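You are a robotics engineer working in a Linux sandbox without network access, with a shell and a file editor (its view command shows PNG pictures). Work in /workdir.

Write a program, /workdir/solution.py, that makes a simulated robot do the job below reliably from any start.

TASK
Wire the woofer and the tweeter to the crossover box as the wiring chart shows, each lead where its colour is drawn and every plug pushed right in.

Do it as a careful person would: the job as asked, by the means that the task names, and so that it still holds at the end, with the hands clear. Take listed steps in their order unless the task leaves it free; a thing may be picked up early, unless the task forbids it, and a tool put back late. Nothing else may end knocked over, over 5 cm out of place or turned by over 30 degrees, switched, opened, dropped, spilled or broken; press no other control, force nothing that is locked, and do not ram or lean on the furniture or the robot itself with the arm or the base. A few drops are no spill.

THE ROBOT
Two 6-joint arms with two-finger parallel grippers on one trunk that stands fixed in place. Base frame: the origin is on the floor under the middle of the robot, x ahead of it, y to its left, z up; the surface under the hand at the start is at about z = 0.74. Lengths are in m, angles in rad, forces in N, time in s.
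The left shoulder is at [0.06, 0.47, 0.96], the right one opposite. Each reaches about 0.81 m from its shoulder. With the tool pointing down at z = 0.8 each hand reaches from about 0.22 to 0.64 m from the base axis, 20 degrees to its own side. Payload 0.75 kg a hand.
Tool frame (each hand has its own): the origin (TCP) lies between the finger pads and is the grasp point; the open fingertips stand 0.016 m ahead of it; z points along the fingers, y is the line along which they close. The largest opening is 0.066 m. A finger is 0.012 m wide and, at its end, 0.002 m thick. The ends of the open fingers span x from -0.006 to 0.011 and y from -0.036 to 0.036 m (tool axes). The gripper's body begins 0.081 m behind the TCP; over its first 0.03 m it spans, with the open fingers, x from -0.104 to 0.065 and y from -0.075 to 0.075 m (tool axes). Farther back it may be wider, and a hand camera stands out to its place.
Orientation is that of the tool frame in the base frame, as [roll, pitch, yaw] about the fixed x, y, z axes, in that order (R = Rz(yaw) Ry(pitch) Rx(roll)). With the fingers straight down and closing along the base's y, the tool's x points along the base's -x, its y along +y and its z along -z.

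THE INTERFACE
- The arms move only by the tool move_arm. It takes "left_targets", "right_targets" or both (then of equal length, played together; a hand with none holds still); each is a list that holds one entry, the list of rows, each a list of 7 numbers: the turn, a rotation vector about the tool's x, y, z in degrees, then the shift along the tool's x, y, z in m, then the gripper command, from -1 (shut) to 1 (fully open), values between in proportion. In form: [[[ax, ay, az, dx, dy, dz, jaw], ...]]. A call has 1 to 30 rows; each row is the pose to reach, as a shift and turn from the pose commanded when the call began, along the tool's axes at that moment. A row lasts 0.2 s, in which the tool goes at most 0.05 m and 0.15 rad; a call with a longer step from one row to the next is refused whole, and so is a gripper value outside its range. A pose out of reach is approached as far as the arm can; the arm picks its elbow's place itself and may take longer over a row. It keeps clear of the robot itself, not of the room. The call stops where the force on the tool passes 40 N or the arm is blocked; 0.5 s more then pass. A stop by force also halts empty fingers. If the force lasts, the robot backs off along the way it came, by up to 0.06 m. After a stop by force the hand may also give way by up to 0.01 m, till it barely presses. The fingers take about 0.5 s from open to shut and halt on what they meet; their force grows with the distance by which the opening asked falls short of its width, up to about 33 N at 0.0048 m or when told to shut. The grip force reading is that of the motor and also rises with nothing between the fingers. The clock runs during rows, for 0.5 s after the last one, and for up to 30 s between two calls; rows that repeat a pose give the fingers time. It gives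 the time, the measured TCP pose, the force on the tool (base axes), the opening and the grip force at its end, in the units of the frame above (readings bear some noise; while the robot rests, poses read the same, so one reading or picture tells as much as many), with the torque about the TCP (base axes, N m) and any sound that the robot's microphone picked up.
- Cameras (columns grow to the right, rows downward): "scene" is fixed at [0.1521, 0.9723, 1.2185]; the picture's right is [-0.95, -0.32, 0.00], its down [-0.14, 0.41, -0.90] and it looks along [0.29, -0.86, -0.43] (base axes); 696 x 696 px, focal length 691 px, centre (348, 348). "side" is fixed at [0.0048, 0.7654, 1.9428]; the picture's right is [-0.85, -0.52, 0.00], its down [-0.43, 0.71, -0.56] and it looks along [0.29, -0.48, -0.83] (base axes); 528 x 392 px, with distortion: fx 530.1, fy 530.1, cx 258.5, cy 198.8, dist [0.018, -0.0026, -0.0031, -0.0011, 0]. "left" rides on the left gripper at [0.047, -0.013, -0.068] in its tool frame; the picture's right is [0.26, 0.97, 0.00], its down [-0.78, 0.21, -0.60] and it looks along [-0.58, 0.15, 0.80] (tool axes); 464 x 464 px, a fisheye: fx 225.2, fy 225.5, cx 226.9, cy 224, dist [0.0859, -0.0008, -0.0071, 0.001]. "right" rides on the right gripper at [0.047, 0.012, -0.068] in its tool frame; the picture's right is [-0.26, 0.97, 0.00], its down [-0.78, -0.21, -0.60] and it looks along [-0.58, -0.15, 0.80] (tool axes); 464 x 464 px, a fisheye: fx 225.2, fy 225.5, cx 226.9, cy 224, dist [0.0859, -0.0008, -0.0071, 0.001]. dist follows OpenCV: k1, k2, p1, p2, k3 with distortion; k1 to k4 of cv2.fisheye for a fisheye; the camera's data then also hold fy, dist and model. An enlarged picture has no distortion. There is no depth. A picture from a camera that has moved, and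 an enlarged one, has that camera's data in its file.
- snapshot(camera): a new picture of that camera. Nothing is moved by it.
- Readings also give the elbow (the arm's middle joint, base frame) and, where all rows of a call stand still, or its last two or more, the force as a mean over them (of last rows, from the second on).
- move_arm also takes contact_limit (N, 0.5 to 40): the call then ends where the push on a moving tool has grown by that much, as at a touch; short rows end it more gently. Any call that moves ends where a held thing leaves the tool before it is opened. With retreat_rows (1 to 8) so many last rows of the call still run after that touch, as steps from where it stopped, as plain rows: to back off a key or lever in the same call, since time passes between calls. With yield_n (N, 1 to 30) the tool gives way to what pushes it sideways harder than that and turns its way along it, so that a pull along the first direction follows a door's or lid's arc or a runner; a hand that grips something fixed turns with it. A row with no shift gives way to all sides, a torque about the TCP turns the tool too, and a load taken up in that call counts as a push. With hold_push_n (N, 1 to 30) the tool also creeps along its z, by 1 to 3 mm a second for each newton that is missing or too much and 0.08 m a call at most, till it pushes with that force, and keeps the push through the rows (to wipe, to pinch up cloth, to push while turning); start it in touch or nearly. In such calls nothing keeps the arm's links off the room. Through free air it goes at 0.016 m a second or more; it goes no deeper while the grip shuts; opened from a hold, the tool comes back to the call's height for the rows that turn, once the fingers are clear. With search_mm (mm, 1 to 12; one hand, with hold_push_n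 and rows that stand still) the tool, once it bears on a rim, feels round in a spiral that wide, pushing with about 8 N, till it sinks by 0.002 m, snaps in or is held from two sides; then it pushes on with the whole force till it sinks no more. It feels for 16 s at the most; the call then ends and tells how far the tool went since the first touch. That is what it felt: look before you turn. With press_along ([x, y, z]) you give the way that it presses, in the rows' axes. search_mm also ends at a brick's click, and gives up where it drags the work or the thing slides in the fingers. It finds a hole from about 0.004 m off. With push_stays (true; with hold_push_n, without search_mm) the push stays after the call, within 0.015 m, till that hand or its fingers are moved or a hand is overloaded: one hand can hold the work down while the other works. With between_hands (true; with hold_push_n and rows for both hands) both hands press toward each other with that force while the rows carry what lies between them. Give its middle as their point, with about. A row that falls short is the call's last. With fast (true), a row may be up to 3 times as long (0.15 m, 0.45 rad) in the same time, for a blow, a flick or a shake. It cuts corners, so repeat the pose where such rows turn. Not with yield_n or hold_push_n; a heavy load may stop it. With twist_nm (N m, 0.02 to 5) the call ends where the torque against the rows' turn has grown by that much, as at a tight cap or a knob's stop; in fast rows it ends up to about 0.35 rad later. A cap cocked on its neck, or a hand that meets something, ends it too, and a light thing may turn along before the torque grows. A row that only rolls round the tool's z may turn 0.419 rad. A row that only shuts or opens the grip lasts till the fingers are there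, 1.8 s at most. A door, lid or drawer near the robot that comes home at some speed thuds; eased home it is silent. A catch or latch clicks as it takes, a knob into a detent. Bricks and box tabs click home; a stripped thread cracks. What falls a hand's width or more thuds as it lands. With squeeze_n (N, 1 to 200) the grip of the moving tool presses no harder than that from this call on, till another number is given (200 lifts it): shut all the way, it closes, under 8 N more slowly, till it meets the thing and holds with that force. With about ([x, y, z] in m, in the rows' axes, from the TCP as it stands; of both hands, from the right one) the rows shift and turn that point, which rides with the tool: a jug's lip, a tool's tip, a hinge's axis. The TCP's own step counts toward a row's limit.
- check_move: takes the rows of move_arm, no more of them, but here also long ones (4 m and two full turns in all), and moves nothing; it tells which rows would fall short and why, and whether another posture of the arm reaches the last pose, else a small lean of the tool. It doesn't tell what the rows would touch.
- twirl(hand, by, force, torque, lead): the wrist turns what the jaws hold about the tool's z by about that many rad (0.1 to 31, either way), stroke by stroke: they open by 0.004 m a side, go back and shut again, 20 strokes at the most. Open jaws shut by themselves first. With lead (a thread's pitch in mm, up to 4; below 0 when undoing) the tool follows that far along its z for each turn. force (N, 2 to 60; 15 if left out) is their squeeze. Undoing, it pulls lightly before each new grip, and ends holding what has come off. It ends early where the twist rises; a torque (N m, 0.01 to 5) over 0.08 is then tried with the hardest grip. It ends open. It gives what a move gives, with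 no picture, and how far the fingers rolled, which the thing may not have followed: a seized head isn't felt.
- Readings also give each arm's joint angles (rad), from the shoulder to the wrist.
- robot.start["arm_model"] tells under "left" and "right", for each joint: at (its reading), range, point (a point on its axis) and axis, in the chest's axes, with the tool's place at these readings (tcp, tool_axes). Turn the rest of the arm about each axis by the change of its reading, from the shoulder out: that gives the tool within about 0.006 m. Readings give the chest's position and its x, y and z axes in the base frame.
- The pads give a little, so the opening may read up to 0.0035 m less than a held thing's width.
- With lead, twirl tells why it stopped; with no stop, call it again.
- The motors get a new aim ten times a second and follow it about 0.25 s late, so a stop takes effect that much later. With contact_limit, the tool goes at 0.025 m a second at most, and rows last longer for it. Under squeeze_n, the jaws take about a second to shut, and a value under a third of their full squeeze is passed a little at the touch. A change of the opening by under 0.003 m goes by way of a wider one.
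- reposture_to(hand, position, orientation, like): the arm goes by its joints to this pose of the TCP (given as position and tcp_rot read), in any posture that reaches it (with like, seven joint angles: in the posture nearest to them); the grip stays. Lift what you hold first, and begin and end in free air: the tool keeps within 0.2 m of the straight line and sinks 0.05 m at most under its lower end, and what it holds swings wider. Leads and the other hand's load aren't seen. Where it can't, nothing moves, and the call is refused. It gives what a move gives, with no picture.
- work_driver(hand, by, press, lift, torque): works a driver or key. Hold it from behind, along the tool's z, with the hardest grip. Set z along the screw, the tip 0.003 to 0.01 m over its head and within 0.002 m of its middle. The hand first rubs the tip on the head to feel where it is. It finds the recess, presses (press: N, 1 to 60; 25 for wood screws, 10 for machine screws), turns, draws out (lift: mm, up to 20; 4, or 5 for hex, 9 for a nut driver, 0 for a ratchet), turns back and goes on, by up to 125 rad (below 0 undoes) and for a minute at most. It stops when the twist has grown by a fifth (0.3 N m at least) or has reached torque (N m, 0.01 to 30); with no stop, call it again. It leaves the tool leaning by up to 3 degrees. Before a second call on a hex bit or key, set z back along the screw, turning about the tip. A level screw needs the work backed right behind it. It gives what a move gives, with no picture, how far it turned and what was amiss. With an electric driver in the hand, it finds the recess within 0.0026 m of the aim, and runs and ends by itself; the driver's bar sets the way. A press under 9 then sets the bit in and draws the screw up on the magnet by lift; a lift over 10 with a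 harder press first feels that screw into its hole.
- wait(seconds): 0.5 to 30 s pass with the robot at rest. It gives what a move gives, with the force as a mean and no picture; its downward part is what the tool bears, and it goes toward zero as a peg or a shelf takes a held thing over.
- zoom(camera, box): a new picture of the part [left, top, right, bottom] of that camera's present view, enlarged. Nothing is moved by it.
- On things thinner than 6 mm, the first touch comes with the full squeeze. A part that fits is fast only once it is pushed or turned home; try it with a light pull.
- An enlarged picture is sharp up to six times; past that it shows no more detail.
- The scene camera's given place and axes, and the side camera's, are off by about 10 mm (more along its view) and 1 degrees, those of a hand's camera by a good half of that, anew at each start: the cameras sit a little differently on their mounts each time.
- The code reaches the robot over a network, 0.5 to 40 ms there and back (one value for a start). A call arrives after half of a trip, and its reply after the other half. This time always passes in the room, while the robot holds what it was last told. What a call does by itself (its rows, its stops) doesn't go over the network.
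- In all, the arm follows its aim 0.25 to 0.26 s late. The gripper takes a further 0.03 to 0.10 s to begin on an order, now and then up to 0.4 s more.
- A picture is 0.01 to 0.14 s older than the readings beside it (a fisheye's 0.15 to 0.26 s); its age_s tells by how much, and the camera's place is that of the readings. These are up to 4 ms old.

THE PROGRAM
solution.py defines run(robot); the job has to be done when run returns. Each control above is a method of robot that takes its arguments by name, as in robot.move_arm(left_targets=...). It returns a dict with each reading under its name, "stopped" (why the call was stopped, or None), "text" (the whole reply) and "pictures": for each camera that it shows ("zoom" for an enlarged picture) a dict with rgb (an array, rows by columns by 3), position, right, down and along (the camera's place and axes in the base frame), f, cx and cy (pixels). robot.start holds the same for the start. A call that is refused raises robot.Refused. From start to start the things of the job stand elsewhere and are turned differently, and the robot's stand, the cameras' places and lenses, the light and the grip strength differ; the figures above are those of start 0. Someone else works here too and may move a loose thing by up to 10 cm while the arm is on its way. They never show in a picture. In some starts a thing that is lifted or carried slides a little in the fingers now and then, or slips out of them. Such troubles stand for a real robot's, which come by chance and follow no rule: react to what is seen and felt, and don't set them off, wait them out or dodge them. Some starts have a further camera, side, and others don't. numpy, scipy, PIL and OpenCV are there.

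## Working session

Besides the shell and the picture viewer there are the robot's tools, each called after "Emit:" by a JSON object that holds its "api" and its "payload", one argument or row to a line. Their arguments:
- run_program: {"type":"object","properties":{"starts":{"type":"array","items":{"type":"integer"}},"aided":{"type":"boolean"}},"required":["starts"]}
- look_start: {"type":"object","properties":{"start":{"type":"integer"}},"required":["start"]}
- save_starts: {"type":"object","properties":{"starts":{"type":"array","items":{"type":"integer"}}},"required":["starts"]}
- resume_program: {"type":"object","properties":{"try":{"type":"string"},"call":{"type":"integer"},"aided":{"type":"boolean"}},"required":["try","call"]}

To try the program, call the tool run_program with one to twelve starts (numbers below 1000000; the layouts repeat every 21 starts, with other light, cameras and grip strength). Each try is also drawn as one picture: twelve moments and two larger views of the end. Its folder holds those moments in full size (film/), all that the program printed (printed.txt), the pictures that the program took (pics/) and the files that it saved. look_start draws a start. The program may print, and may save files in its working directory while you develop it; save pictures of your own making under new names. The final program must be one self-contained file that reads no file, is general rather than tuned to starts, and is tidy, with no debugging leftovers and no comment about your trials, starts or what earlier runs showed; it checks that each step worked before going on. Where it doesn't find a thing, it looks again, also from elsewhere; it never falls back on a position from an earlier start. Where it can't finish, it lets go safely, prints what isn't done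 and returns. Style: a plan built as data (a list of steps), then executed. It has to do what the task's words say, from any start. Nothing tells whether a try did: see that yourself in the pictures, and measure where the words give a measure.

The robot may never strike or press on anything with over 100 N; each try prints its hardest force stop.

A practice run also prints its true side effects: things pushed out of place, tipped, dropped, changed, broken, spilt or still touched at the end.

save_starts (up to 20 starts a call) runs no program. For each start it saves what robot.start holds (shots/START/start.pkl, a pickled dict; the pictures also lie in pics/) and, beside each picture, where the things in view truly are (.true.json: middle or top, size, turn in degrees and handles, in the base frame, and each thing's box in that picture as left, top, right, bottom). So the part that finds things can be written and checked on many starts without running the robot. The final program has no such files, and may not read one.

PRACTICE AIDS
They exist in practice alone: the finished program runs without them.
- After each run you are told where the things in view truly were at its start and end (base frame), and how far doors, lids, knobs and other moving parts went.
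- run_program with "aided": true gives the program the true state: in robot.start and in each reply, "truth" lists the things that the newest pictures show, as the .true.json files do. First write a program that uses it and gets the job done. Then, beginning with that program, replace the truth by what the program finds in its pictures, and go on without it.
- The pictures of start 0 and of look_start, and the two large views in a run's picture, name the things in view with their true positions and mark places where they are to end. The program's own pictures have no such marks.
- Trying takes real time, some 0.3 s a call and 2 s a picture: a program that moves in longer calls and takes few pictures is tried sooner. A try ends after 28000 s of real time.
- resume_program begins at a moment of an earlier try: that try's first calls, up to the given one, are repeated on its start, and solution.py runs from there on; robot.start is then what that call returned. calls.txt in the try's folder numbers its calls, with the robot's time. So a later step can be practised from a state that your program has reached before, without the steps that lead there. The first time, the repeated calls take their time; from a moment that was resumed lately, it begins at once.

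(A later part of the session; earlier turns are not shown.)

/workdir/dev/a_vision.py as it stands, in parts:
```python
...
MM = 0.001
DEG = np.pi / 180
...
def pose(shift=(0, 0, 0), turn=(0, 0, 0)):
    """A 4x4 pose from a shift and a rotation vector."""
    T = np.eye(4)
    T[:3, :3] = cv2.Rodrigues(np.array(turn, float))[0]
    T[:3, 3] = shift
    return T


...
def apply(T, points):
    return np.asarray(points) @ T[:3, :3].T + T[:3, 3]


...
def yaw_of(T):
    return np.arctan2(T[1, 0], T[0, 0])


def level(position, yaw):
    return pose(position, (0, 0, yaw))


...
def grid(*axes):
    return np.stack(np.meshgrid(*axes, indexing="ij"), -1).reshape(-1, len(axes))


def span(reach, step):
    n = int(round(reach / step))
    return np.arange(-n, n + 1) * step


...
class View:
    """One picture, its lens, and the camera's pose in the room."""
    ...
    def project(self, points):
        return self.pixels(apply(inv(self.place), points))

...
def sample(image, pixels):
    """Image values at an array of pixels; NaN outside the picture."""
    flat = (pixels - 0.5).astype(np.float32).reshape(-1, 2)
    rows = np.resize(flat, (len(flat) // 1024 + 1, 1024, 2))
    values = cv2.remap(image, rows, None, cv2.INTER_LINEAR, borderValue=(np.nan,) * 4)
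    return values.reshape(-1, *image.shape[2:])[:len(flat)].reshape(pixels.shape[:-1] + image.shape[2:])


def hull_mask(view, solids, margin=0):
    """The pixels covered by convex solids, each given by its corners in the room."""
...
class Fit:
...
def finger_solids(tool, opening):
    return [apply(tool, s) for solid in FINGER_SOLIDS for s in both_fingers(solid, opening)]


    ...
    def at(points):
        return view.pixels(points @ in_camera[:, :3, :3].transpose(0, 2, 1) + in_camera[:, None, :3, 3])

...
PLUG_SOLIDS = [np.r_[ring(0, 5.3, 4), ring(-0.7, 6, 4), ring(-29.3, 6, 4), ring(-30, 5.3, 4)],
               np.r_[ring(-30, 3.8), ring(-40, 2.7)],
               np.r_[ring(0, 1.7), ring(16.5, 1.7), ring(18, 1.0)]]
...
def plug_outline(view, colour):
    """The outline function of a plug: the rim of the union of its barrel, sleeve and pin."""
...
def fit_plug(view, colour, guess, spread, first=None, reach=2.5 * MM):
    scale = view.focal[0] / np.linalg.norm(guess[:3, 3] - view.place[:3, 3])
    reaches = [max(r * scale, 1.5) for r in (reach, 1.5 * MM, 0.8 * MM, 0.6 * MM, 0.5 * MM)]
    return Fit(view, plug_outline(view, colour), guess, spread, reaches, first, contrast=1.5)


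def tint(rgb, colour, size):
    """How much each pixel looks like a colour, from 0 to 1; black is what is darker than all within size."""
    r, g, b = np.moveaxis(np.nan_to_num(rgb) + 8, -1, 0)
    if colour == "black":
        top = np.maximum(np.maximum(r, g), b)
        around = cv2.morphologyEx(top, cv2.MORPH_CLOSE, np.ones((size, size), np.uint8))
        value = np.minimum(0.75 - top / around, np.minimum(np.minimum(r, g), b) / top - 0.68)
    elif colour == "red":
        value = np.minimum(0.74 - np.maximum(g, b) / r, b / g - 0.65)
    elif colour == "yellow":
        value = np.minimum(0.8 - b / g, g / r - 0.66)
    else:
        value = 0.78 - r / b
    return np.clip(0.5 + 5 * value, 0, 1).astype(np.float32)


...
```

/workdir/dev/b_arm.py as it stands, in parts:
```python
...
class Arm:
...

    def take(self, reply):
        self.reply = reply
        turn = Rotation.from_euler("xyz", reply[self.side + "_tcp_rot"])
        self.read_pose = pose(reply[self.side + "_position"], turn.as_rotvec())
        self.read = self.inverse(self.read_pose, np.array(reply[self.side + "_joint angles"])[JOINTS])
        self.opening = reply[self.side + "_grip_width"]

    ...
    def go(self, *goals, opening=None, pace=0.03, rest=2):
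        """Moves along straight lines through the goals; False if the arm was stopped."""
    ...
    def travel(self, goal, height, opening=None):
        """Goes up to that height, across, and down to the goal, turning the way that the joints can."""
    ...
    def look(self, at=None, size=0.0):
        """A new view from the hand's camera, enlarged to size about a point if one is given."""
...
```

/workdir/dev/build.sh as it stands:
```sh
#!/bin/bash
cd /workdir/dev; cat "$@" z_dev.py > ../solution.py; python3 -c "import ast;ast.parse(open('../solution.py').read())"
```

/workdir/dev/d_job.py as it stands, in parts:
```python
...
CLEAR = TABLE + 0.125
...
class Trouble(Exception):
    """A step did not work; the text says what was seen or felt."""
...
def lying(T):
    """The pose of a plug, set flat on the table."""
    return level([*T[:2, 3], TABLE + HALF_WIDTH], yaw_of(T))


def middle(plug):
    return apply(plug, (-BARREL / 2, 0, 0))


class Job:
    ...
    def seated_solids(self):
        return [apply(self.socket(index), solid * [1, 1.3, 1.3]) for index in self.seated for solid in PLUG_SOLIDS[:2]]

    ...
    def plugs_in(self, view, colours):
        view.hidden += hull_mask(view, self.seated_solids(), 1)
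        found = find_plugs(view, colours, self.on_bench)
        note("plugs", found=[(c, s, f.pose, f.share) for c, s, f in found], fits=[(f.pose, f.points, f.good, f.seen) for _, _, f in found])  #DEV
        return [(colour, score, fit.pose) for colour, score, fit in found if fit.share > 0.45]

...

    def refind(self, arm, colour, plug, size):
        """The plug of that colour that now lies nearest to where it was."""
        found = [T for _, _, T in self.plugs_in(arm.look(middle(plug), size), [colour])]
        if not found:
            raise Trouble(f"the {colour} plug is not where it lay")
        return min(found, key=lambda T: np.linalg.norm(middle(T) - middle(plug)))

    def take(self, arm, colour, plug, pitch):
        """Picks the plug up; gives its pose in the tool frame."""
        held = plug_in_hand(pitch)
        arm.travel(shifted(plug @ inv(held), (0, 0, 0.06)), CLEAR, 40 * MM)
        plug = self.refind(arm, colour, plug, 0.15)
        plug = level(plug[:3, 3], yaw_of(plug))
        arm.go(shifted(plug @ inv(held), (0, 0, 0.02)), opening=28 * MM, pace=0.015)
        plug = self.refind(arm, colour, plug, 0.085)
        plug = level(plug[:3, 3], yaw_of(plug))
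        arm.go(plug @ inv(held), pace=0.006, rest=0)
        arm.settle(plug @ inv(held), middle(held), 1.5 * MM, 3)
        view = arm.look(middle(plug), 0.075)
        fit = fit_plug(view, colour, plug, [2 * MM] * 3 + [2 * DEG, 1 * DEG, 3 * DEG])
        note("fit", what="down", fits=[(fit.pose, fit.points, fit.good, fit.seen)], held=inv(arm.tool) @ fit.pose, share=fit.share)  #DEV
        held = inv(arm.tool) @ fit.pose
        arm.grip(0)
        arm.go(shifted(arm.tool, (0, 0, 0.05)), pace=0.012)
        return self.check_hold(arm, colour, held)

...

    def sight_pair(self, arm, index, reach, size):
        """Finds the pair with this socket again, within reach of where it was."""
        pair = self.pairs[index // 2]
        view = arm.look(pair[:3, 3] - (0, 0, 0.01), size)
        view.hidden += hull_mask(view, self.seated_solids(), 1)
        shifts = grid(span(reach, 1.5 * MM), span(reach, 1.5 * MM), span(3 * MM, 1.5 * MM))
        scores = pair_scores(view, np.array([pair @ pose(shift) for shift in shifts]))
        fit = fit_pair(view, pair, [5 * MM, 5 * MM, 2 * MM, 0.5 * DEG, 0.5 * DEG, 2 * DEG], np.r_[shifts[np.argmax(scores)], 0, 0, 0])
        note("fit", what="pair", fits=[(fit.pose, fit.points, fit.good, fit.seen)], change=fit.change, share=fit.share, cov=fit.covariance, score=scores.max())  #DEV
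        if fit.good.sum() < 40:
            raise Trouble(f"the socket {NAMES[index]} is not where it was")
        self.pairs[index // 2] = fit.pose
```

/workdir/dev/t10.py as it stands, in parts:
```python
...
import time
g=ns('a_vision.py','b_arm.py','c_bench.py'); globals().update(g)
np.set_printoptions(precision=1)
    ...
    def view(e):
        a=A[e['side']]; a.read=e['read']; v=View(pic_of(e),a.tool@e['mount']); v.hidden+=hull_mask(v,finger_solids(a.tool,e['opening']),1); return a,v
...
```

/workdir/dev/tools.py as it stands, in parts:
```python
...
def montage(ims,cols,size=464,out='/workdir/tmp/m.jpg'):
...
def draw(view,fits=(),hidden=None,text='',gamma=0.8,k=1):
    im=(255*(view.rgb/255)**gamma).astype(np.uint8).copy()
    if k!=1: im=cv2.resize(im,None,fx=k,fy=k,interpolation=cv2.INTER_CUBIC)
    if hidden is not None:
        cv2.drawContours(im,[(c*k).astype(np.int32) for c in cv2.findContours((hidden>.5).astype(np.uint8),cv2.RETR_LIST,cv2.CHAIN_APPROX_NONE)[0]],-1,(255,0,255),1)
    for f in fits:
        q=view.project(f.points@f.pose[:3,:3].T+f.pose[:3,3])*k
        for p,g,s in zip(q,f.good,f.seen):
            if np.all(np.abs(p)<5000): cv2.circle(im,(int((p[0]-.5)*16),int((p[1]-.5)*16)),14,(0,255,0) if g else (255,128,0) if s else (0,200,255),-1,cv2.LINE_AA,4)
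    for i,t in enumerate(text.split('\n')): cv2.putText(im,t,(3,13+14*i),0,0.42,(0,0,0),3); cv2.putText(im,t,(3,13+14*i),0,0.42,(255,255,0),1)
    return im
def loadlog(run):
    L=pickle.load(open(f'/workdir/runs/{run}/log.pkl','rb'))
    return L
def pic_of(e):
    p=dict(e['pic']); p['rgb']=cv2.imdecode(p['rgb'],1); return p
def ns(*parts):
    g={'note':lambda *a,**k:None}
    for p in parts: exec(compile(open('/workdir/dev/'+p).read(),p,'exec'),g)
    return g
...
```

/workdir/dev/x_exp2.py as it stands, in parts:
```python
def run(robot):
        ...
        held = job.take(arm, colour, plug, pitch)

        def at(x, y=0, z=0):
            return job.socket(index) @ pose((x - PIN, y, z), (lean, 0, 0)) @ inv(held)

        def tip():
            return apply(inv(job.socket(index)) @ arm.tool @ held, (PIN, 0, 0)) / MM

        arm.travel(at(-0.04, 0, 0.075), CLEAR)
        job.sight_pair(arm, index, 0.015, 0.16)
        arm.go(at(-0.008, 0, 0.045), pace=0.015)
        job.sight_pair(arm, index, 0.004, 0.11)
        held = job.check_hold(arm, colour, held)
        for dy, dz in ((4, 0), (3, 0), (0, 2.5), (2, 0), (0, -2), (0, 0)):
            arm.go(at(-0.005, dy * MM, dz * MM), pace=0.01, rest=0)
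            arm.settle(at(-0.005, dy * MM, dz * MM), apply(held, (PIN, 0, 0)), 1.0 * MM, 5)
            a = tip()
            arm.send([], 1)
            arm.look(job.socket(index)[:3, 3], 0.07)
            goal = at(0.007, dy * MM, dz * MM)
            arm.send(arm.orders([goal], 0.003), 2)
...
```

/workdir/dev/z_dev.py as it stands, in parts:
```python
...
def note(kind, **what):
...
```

View /workdir/tmp/m.jpg

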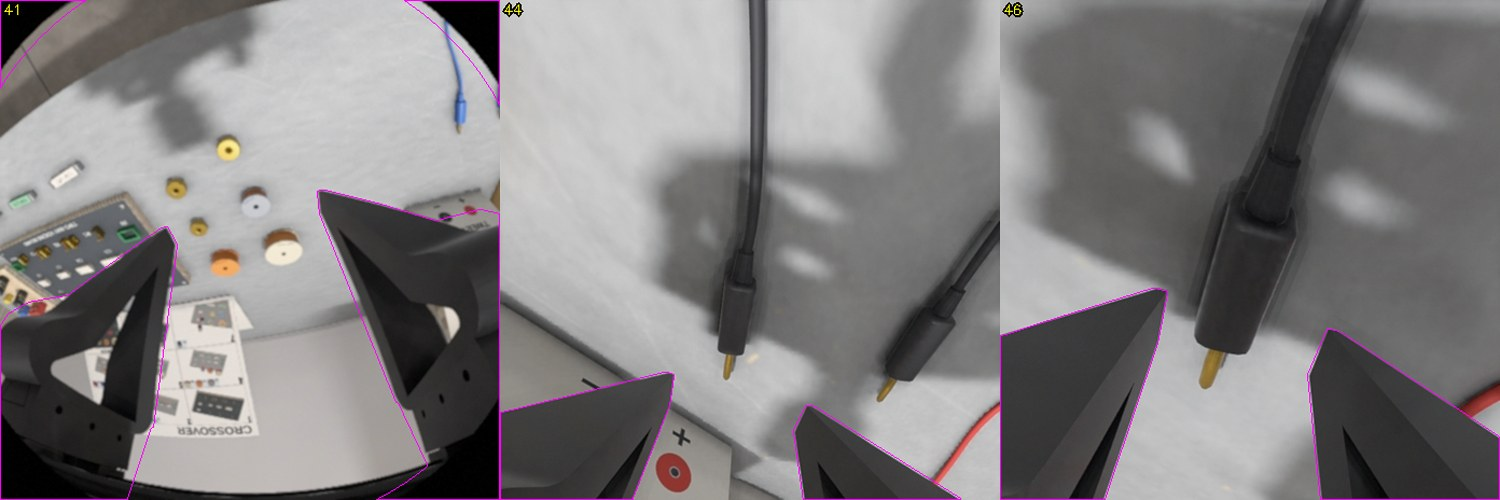

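```bash
cd /workdir/dev; python3 - <<'E'
s=open('a_vision.py').read()
s=s.replace('''def tint(rgb, colour, size):''','''def track_plug(view, colour, guess, shifts, turns, spread):
    """A fit of a plug that lies near the guess, begun at the best of so many shifts and turns in its own frame."""
    scale = view.focal[0] / np.linalg.norm(guess[:3, 3] - view.place[:3, 3])
    outline, best = plug_outline(view, colour), (-np.inf, None)
    for turn in turns:
        T, score = guess @ pose(turn=turn), 0
        for points, normals, image in outline(T):
            pixels = view.project(apply(T, points)[None] + (shifts @ guess[:3, :3].T)[:, None])
            step = normals * max(0.7 * MM * scale, 1.0)
            rise = np.nan_to_num(sample(image, pixels + step) - sample(image, pixels - step))
            score += np.sum(np.tanh(rise / 15) * (sample(view.hidden, pixels) < 0.5), 1)
        if score.max() > best[0]:
            best = score.max(), np.r_[shifts[np.argmax(score)], turn]
    return fit_plug(view, colour, guess, spread, best[1], reach=1.5 * MM)


def tint(rgb, colour, size):''')
open('a_vision.py','w').write(s)
E
cat > t12.py <<'E'
from tools import *
import time
g=ns('a_vision.py','b_arm.py','c_bench.py','d_job.py'); globals().update({k:v for k,v in g.items() if k not in ('pose_',)})
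L=loadlog('007_start0')
looks=[e for e in L if e['kind']=='look']
P=[e for e in L if e['kind']=='plugs'][-2]['found'][0][2]
print(P[:3,3]*1000, yaw_of(P)/DEG)
ims=[]
for e in looks[-2:]:
    v=View(pic_of(e),e['tool']@e['mount'])
    v.hidden+=hull_mask(v,finger_solids(e['tool'],e['opening']),1)
    t=time.time()
    f=track_plug(v,'black',lying(P) if 0 else level(P[:3,3],yaw_of(P)),grid(span(5*MM,MM),span(5*MM,MM),span(2*MM,MM)),grid([0],[0],span(6*DEG,3*DEG)),[4*MM,4*MM,2*MM,2*DEG,1*DEG,5*DEG])
    print(time.time()-t,f.share,f.pose[:3,3]*1000,yaw_of(f.pose)/DEG, f.change[3:]/DEG)
    ims.append(draw(v,[f],hidden=v.hidden,text=str(e['call']),gamma=0.6,k=1.6))
    print([ (t['name'],t.get('middle'),t.get('turn')) for t in e['truth'] if 'black' in t['name']][:3] if isinstance(e['truth'],list) else e['truth'])
montage(ims,2,740)
E
python3 t12.py
```

```text
[389.46 272.57 744.82] 36.535794945668165
0.11728143692016602 0.7327586206896551 [389.5  272.96 744.41] 36.19015018457257 [ 0.16  0.35 -0.35]
[('black test lead', None, None), ('black plug', None, None), ('black plug', None, None)]
0.17826151847839355 0.8596491228070176 [391.37 273.38 744.12] 35.749963033178624 [ 1.91  0.15 -0.79]
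[('black test lead', None, None), ('black plug', None, None), ('black plug', None, None)]
```

View /workdir/tmp/m.jpg

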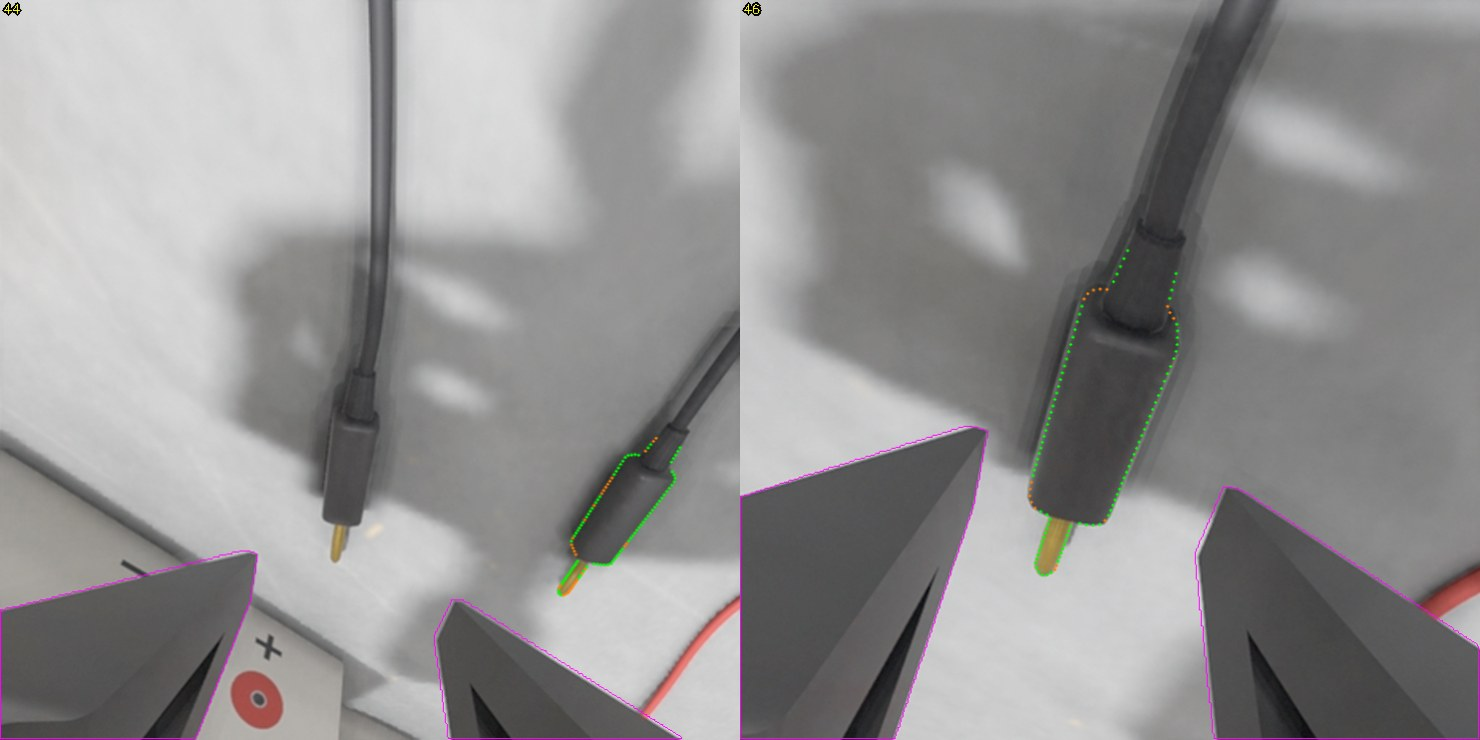

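```bash
cd /workdir/dev; python3 -c "
from tools import *
L=loadlog('007_start0')
looks=[e for e in L if e['kind']=='look']
for t in looks[-1]['truth']: print(t)
"
```

```text
{'name': 'red test lead', 'centre': [0.345, 0.389, 0.743], 'corners': [[0.287, 0.399, 0.742], [0.337, 0.332, 0.742], [0.435, 0.4, 0.746], [0.39, 0.467, 0.746]], 'top_z': 0.746}
{'name': 'red plug', 'centre': [0.413, 0.482, 0.746], 'size': [0.012, 0.012, 0.058], 'yaw': -56.0, 'tilt': 90, 'foot_top_z': [0.74, 0.752]}
{'name': 'red plug', 'centre': [0.457, 0.415, 0.746], 'size': [0.012, 0.012, 0.058], 'yaw': -56.0, 'tilt': 90, 'foot_top_z': [0.74, 0.752]}
{'name': 'black test lead', 'centre': [0.321, 0.172, 0.743], 'corners': [[0.26, 0.172, 0.742], [0.305, 0.114, 0.742], [0.41, 0.187, 0.746], [0.363, 0.252, 0.746]], 'top_z': 0.746}
{'name': 'black plug', 'centre': [0.385, 0.268, 0.746], 'size': [0.012, 0.012, 0.058], 'yaw': -54.0, 'tilt': 90, 'foot_top_z': [0.74, 0.752]}
{'name': 'black plug', 'centre': [0.432, 0.203, 0.746], 'size': [0.012, 0.012, 0.058], 'yaw': -54.0, 'tilt': 90, 'foot_top_z': [0.74, 0.752]}
{'name': 'yellow test lead', 'centre': [0.337, 0.053, 0.743], 'corners': [[0.293, 0.094, 0.742], [0.293, 0.011, 0.742], [0.421, 0.02, 0.746], [0.414, 0.099, 0.746]], 'top_z': 0.746}
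{'name': 'yellow plug', 'centre': [0.441, 0.102, 0.746], 'size': [0.012, 0.012, 0.058], 'yaw': -85.0, 'tilt': 90, 'foot_top_z': [0.74, 0.752]}
{'name': 'yellow plug', 'centre': [0.447, 0.022, 0.746], 'size': [0.012, 0.012, 0.058], 'yaw': -85.0, 'tilt': 90, 'foot_top_z': [0.74, 0.752]}
{'name': 'blue test lead', 'centre': [0.26, -0.128, 0.742], 'corners': [[0.213, -0.094, 0.741], [0.214, -0.17, 0.741], [0.347, -0.151, 0.746], [0.331, -0.072, 0.746]], 'top_z': 0.746}
{'name': 'blue plug', 'centre': [0.357, -0.067, 0.746], 'size': [0.012, 0.012, 0.058], 'yaw': -78.0, 'tilt': 90, 'foot_top_z': [0.74, 0.752]}
{'name': 'blue plug', 'centre': [0.374, -0.145, 0.746], 'size': [0.012, 0.012, 0.058], 'yaw': -78.0, 'tilt': 90, 'foot_top_z': [0.74, 0.752]}
{'name': 'thumb nut', 'centre': [0.36, -0.435, 0.747], 'size': [0.025, 0.025, 0.014], 'yaw': -90.0, 'tilt': 0, 'foot_top_z': [0.74, 0.754]}
{'name': 'crossover box', 'centre': [0.573, 0.136, 0.782], 'size': [0.26, 0.15, 0.085], 'yaw': -90.0, 'tilt': 0, 'foot_top_z': [0.74, 0.825]}
{'name': 'woofer test box', 'centre': [0.595, 0.369, 0.784], 'size': [0.16, 0.15, 0.088], 'yaw': -86.0, 'tilt': 0, 'foot_top_z': [0.74, 0.828]}
{'name': 'thumb nut', 'centre': [0.39, -0.51, 0.747], 'size': [0.025, 0.025, 0.014], 'yaw': -90.0, 'tilt': 0, 'foot_top_z': [0.74, 0.754]}
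```

```bash
cd /workdir/dev; python3 - <<'E'
s=open('d_job.py').read()
a=s.index('    def refind('); b=s.index('    def take(')
s=s[:a]+'''    def refind(self, arm, colour, plug, size, reach):
        """The plug of that colour that now lies nearest to where it was."""
        view = arm.look(middle(plug), size)
        fit = track_plug(view, colour, plug, grid(span(reach, MM), span(reach, MM), span(2 * MM, MM)),
                         grid([0], [0], span(6 * DEG, 3 * DEG)), [reach, reach, 2 * MM, 2 * DEG, 1 * DEG, 5 * DEG])
        note("fit", what="refind", fits=[(fit.pose, fit.points, fit.good, fit.seen)], share=fit.share, change=fit.change)  #DEV
        if fit.share < 0.5:
            raise Trouble(f"the {colour} plug is not where it lay")
        return fit.pose

'''+s[b:]
s=s.replace("plug, 0.15)\n","plug, 0.15, 10 * MM)\n").replace("plug, 0.085)\n","plug, 0.085, 4 * MM)\n")
open('d_job.py','w').write(s)
E
./build.sh a_vision.py b_arm.py c_bench.py d_job.py x_exp2.py
```

```text
(no output)
```

Emit:
{"api": "run_program", "payload": {
  "starts": [0],
  "aided": true
}}

```text
start 0: the program ran to its end; ended at 105 s after 56 calls; force stops 0; side effects: lt black lead b is still touched; picture: runs/008_start0/film.png
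truly, at the start (base frame, m): red test lead middle [0.345, 0.389, 0.743]; red plug middle [0.413, 0.482, 0.746], turned -56.0 degrees; red plug middle [0.457, 0.415, 0.746], turned -56.0 degrees; black test lead middle [0.321, 0.172, 0.743]; black plug middle [0.385, 0.268, 0.746], turned -54.0 degrees; black plug middle [0.432, 0.203, 0.746], turned -54.0 degrees; yellow test lead middle [0.337, 0.053, 0.743]; yellow plug middle [0.441, 0.102, 0.746], turned -85.0 degrees; yellow plug middle [0.447, 0.022, 0.746], turned -85.0 degrees; blue test lead middle [0.26, -0.128, 0.742]; blue plug middle [0.357, -0.067, 0.746], turned -78.0 degrees; blue plug middle [0.374, -0.145, 0.746], turned -78.0 degrees; tweeter test box middle [0.597, -0.121, 0.784], turned -89.0 degrees; woofer test box middle [0.595, 0.369, 0.784], turned -86.0 degrees; crossover box middle [0.573, 0.136, 0.782], turned -90.0 degrees
truly, at the end (base frame, m): red test lead middle [0.345, 0.389, 0.743]; red plug middle [0.413, 0.482, 0.746], turned -56.0 degrees; red plug middle [0.457, 0.415, 0.746], turned -56.0 degrees; black test lead middle [0.314, 0.176, 0.785]; black plug middle [0.383, 0.271, 0.747], turned -54.0 degrees; black plug middle [0.428, 0.173, 0.852], turned -90.0 degrees; yellow test lead middle [0.337, 0.053, 0.743]; yellow plug middle [0.441, 0.102, 0.746], turned -85.0 degrees; yellow plug middle [0.447, 0.022, 0.746], turned -85.0 degrees; blue test lead middle [0.26, -0.128, 0.742]; blue plug middle [0.357, -0.067, 0.746], turned -78.0 degrees; blue plug middle [0.374, -0.145, 0.746], turned -78.0 degrees; crossover box middle [0.573, 0.136, 0.782], turned -90.0 degrees; thumb nut middle [0.36, -0.435, 0.747], turned -90.0 degrees; thumb nut middle [0.39, -0.51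, 0.747], turned -90.0 degrees; grey coil middle [0.44, -0.425, 0.749], turned -65.0 degrees
('red', 'black', 'red', 'black', 'yellow', 'blue', 'blue', 'yellow') {'red': 2, 'black': 2, 'yellow': 2, 'blue': 2}
black 0.07164601713383385 left 14.0 -0.0
Traceback (most recent call last):
  File "solution.py", line 995, in run
    _run(Spy(robot))
    ~~~~^^^^^^^^^^^^
  File "solution.py", line 928, in run
    job.sight_pair(arm, index, 0.015, 0.16)
    ~~~~~~~~~~~~~~^^^^^^^^^^^^^^^^^^^^^^^^^
  File "solution.py", line 905, in sight_pair
    raise Trouble(f"the socket {NAMES[index]} is not where it was")
<run_path>.Trouble: the socket LOW - is not where it was
```

```bash
cd /workdir/dev; cat > show.py <<'E'
"""show.py RUN first last [cols size]: the looks of a run with the fits made on them"""
from tools import *
from types import SimpleNamespace as S
g=ns('a_vision.py')
run=sys.argv[1]
if not os.path.exists('/workdir/runs/'+run): run=os.path.basename(sorted(glob.glob('/workdir/runs/'+run+'*'))[-1])
L=loadlog(run)
sel=sys.argv[2]
cols=int(sys.argv[3]) if len(sys.argv)>3 else 4; size=int(sys.argv[4]) if len(sys.argv)>4 else 400
looks=[i for i,e in enumerate(L) if e['kind']=='look']
if ':' in sel:
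    a,b=sel.split(':'); a=int(a or 0); b=int(b or 10**6)
    pick=looks[a:] if a<0 else [i for i in looks if a<=L[i]['call']<=b]
else: pick=[i for i in looks if str(L[i]['call']) in sel.split(',')]
ims=[]
for i in pick:
    e=L[i]; v=g['View'](pic_of(e),e['tool']@e['mount'])
    v.hidden+=g['hull_mask'](v,g['finger_solids'](e['tool'],e['opening']),1)
    fits=[];txt=f"{e['call']} {e['side']} op{e['opening']*1000:.1f}"
    for f in L[i+1:]:
        if f['kind']=='look': break
        if 'fits' in f:
            fits+=[S(pose=a,points=b,good=c,seen=d) for a,b,c,d in f['fits']]
            if f['kind']=='fit': txt+=f"\n{f['what']} {f['share']:.2f} "+(np.array2string(f['change']*np.r_[[1000]*3,[57.3]*3],precision=1) if 'change' in f else '')
            else: txt+='\n'+' '.join(f"{c} {s:.2f}/{sh:.2f}" for c,s,_,sh in f['found'])
    ims.append(draw(v,fits,hidden=v.hidden,text=txt,gamma=0.7,k=size/464))
montage(ims,min(cols,len(ims)),size)
print(len(ims),'pictures')
E
python3 show.py 008 -5: 3 520
```

```text
5 pictures
```

View /workdir/tmp/m.jpg

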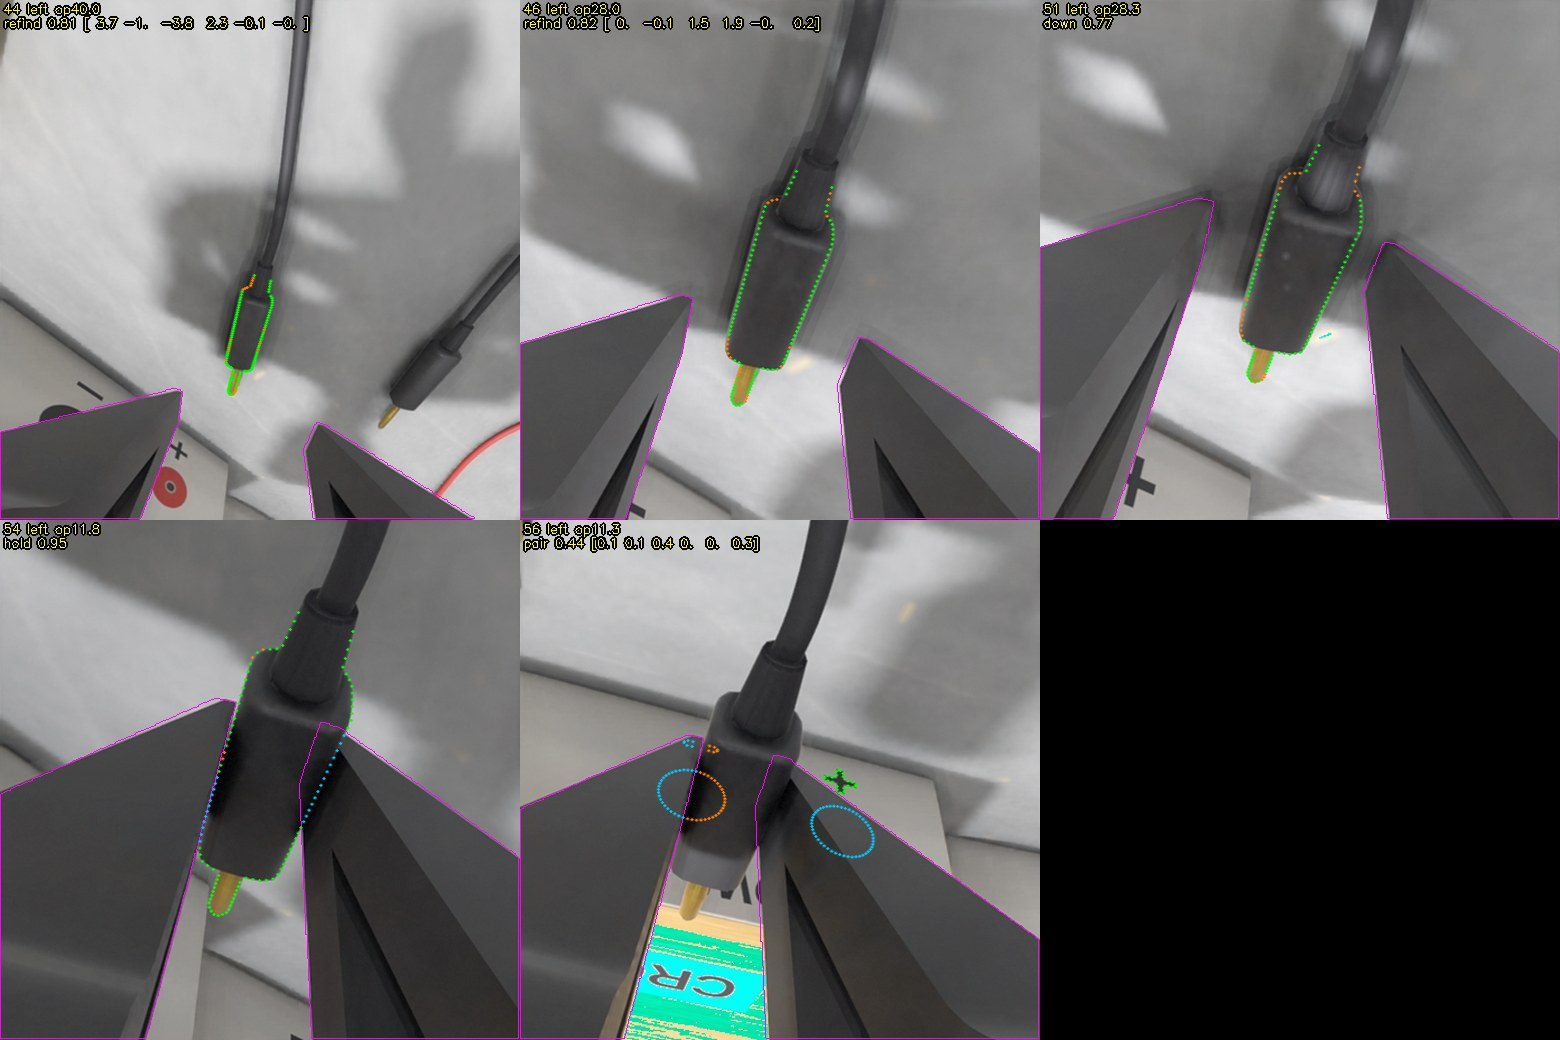

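```bash
cd /workdir/dev; python3 - <<'E'
s=open('x_exp2.py').read()
s=s.replace('''        arm.travel(at(-0.04, 0, 0.075), CLEAR)
        job.sight_pair(arm, index, 0.015, 0.16)
        arm.go(at(-0.008, 0, 0.045), pace=0.015)
        job.sight_pair(arm, index, 0.004, 0.11)
''','''        arm.travel(at(0.005, 0, 0.085), CLEAR)
        job.sight_pair(arm, index, 0.012, 0.14, held)
        arm.go(at(0.002, 0, 0.066), pace=0.015)
        job.sight_pair(arm, index, 0.004, 0.11, held)
        arm.go(at(-0.008, 0, 0.06), at(-0.008, 0, 0.02), pace=0.015)
        job.sight_pair(arm, index, 0.0015, 0.11, held, False)
''')
open('x_exp2.py','w').write(s)
s=open('d_job.py').read()
s=s.replace("def sight_pair(self, arm, index, reach, size):","def sight_pair(self, arm, index, reach, size, held, use=True):")
s=s.replace("        view.hidden += hull_mask(view, self.seated_solids(), 1)\n        shifts","        view.hidden += hull_mask(view, self.seated_solids() + [apply(arm.tool @ held, s) for s in PLUG_SOLIDS], 2)\n        shifts")
s=s.replace("        if fit.good.sum() < 40:","        if not use:\n            return\n        if fit.good.sum() < 40:")
open('d_job.py','w').write(s)
s=open('tools.py').read()
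s=s.replace("im=(255*(view.rgb/255)**gamma)","im=(255*np.clip(view.rgb/255,0,1)**gamma)")
open('tools.py','w').write(s)
E
./build.sh a_vision.py b_arm.py c_bench.py d_job.py x_exp2.py
```

```text
(no output)
```

Emit:
{"api": "run_program", "payload": {
  "starts": [0],
  "aided": true
}}

```text
start 0: the program ran to its end; ended at 219 s after 209 calls; force stops 0; side effects: none; picture: runs/009_start0/film.png
truly, at the start (base frame, m): red test lead middle [0.345, 0.389, 0.743]; red plug middle [0.413, 0.482, 0.746], turned -56.0 degrees; red plug middle [0.457, 0.415, 0.746], turned -56.0 degrees; black test lead middle [0.321, 0.172, 0.743]; black plug middle [0.385, 0.268, 0.746], turned -54.0 degrees; black plug middle [0.432, 0.203, 0.746], turned -54.0 degrees; yellow test lead middle [0.337, 0.053, 0.743]; yellow plug middle [0.441, 0.102, 0.746], turned -85.0 degrees; yellow plug middle [0.447, 0.022, 0.746], turned -85.0 degrees; blue test lead middle [0.26, -0.128, 0.742]; blue plug middle [0.357, -0.067, 0.746], turned -78.0 degrees; blue plug middle [0.374, -0.145, 0.746], turned -78.0 degrees; tweeter test box middle [0.597, -0.121, 0.784], turned -89.0 degrees; woofer test box middle [0.595, 0.369, 0.784], turned -86.0 degrees; crossover box middle [0.573, 0.136, 0.782], turned -90.0 degrees
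truly, at the end (base frame, m): red test lead middle [0.345, 0.389, 0.743]; red plug middle [0.413, 0.482, 0.746], turned -56.0 degrees; red plug middle [0.457, 0.415, 0.746], turned -56.0 degrees; black test lead middle [0.347, 0.171, 0.752]; black plug middle [0.386, 0.269, 0.746], turned -52.0 degrees; black plug middle [0.488, 0.17, 0.78], turned -89.0 degrees; yellow test lead middle [0.363, 0.072, 0.752]; yellow plug middle [0.488, 0.094, 0.78], turned -89.0 degrees; yellow plug middle [0.448, 0.023, 0.746], turned -95.0 degrees; blue test lead middle [0.26, -0.128, 0.742]; blue plug middle [0.357, -0.067, 0.746], turned -78.0 degrees; blue plug middle [0.374, -0.145, 0.746], turned -78.0 degrees; thumb nut middle [0.36, -0.435, 0.747], turned -90.0 degrees; thumb nut middle [0.39, -0.51, 0.747], turned -90.0 degrees; grey coil middle [0.44, -0.425, 0.749], turned -65.0 degrees; thumb nut middle [0.46, -0.51, 0.747], turned -90.0 degrees
('red', 'black', 'red', 'black', 'yellow', 'blue', 'blue', 'yellow') {'red': 2, 'black': 2, 'yellow': 2, 'blue': 2}
black 0.07164601713383385 left 14.0 -0.0
4 0 before [-5.3  3.8  0.1] after [ 0.8  2.5 -3.7] [-12.9, 5.6, 3.9] None
3 0 before [-5.3  2.9  0. ] after [ 2.6  0.2 -0.6] [-5.8, 1.5, -1.3] None
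0 2.5 before [-4.9  0.4  2.3] after [ 0.8 -1.   2.9] [-14.0, 6.9, 4.0] None
2 0 before [-4.3  2.4  0.3] after [ 4.1  0.3 -0.5] [-6.5, 2.1, 0.1] None
in
0 -2 before [-5.6  0.7 -2.3] after [ 1.4 -0.5 -4.1] [-13.8, 8.0, 3.5] None
0 0 before [-4.7  0.3  0.6] after [ 5.7 -0.  -0.7] [-7.5, 5.9, 4.1] None
0.012 [11.6 -0.1  0.9] [-7.4, 5.4, 3.9] None []
0.016 [12.8 -0.3  0.2] [-12.4, 7.1, 6.3] None []
0.019 [13.2 -0.4 -0.6] [-15.5, 8.2, 7.8] None []
0.022 [13.8 -0.6 -2. ] [-21.3, 12.2, 10.7] None []
0.025 [15.8 -1.1 -2.2] [-25.8, 12.8, 11.8] None []
0.028 [18.2 -2.2 -2.3] [-22.7, 11.4, 11.3] None []
yellow 0.07164601713383385 left 14.0 -0.0
4 0 before [-5.   4.6  0.7] after [ 0.3  4.6 -3.8] [-13.6, 8.0, 4.4] None
3 0 before [-3.1  0.4  3.1] after [3.8 0.6 0.1] [-5.9, 3.5, 0.7] None
0 2.5 before [-4.5 -0.8  2.4] after [3.7 0.5 0.3] [-5.2, 4.9, -0.5] None
2 0 before [-5.8  1.9 -0.3] after [ 0.5  1.8 -3.1] [-7.6, 4.0, 3.0] None
0 -2 before [-5.3  0.2 -1.4] after [ 0.6 -0.5 -3.9] [-13.8, 8.8, 3.6] None
0 0 before [-4.7 -0.1  0.8] after [ 1.6 -0.2 -1.5] [-9.9, 8.9, 3.4] None
0.012 [ 6.5 -0.2 -2.7] [-9.1, 5.7, 3.8] None []
0.016 [10.  -0.1 -3.1] [-13.3, 9.3, 3.2] None []
0.019 [11.5 -0.4 -2.8] [-16.2, 10.1, 5.4] None []
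0.022 [11.8 -0.5 -3.3] [-20.9, 14.8, 8.4] None []
0.025 [13.3 -1.7 -4.1] [-21.6, 14.9, 8.3] None []
0.028 [15.2 -2.4 -4.4] [-21.5, 12.2, 9.1] None []
```

```bash
cd /workdir/dev; python3 show.py 009 55:130 6 310; grep -n "" ../runs/009_start0/calls.txt | sed -n 55,75p | cut -c1-200
```

```text
33 pictures
55:55 106.0 s move_arm
56:56 106.0 s zoom
57:57 107.5 s move_arm
58:58 107.5 s zoom
59:59 109.3 s move_arm
60:60 109.3 s zoom
61:61 109.5 s zoom
62:62 110.5 s move_arm
63:63 111.5 s move_arm
64:64 112.2 s move_arm
65:65 112.2 s zoom
66:66 114.2 s move_arm
67:67 114.2 s zoom
68:68 114.2 s zoom
69:69 115.1 s move_arm
70:70 116.2 s move_arm
71:71 117.0 s move_arm
72:72 117.0 s zoom
73:73 119.0 s move_arm
74:74 119.0 s zoom
75:75 119.1 s zoom
```

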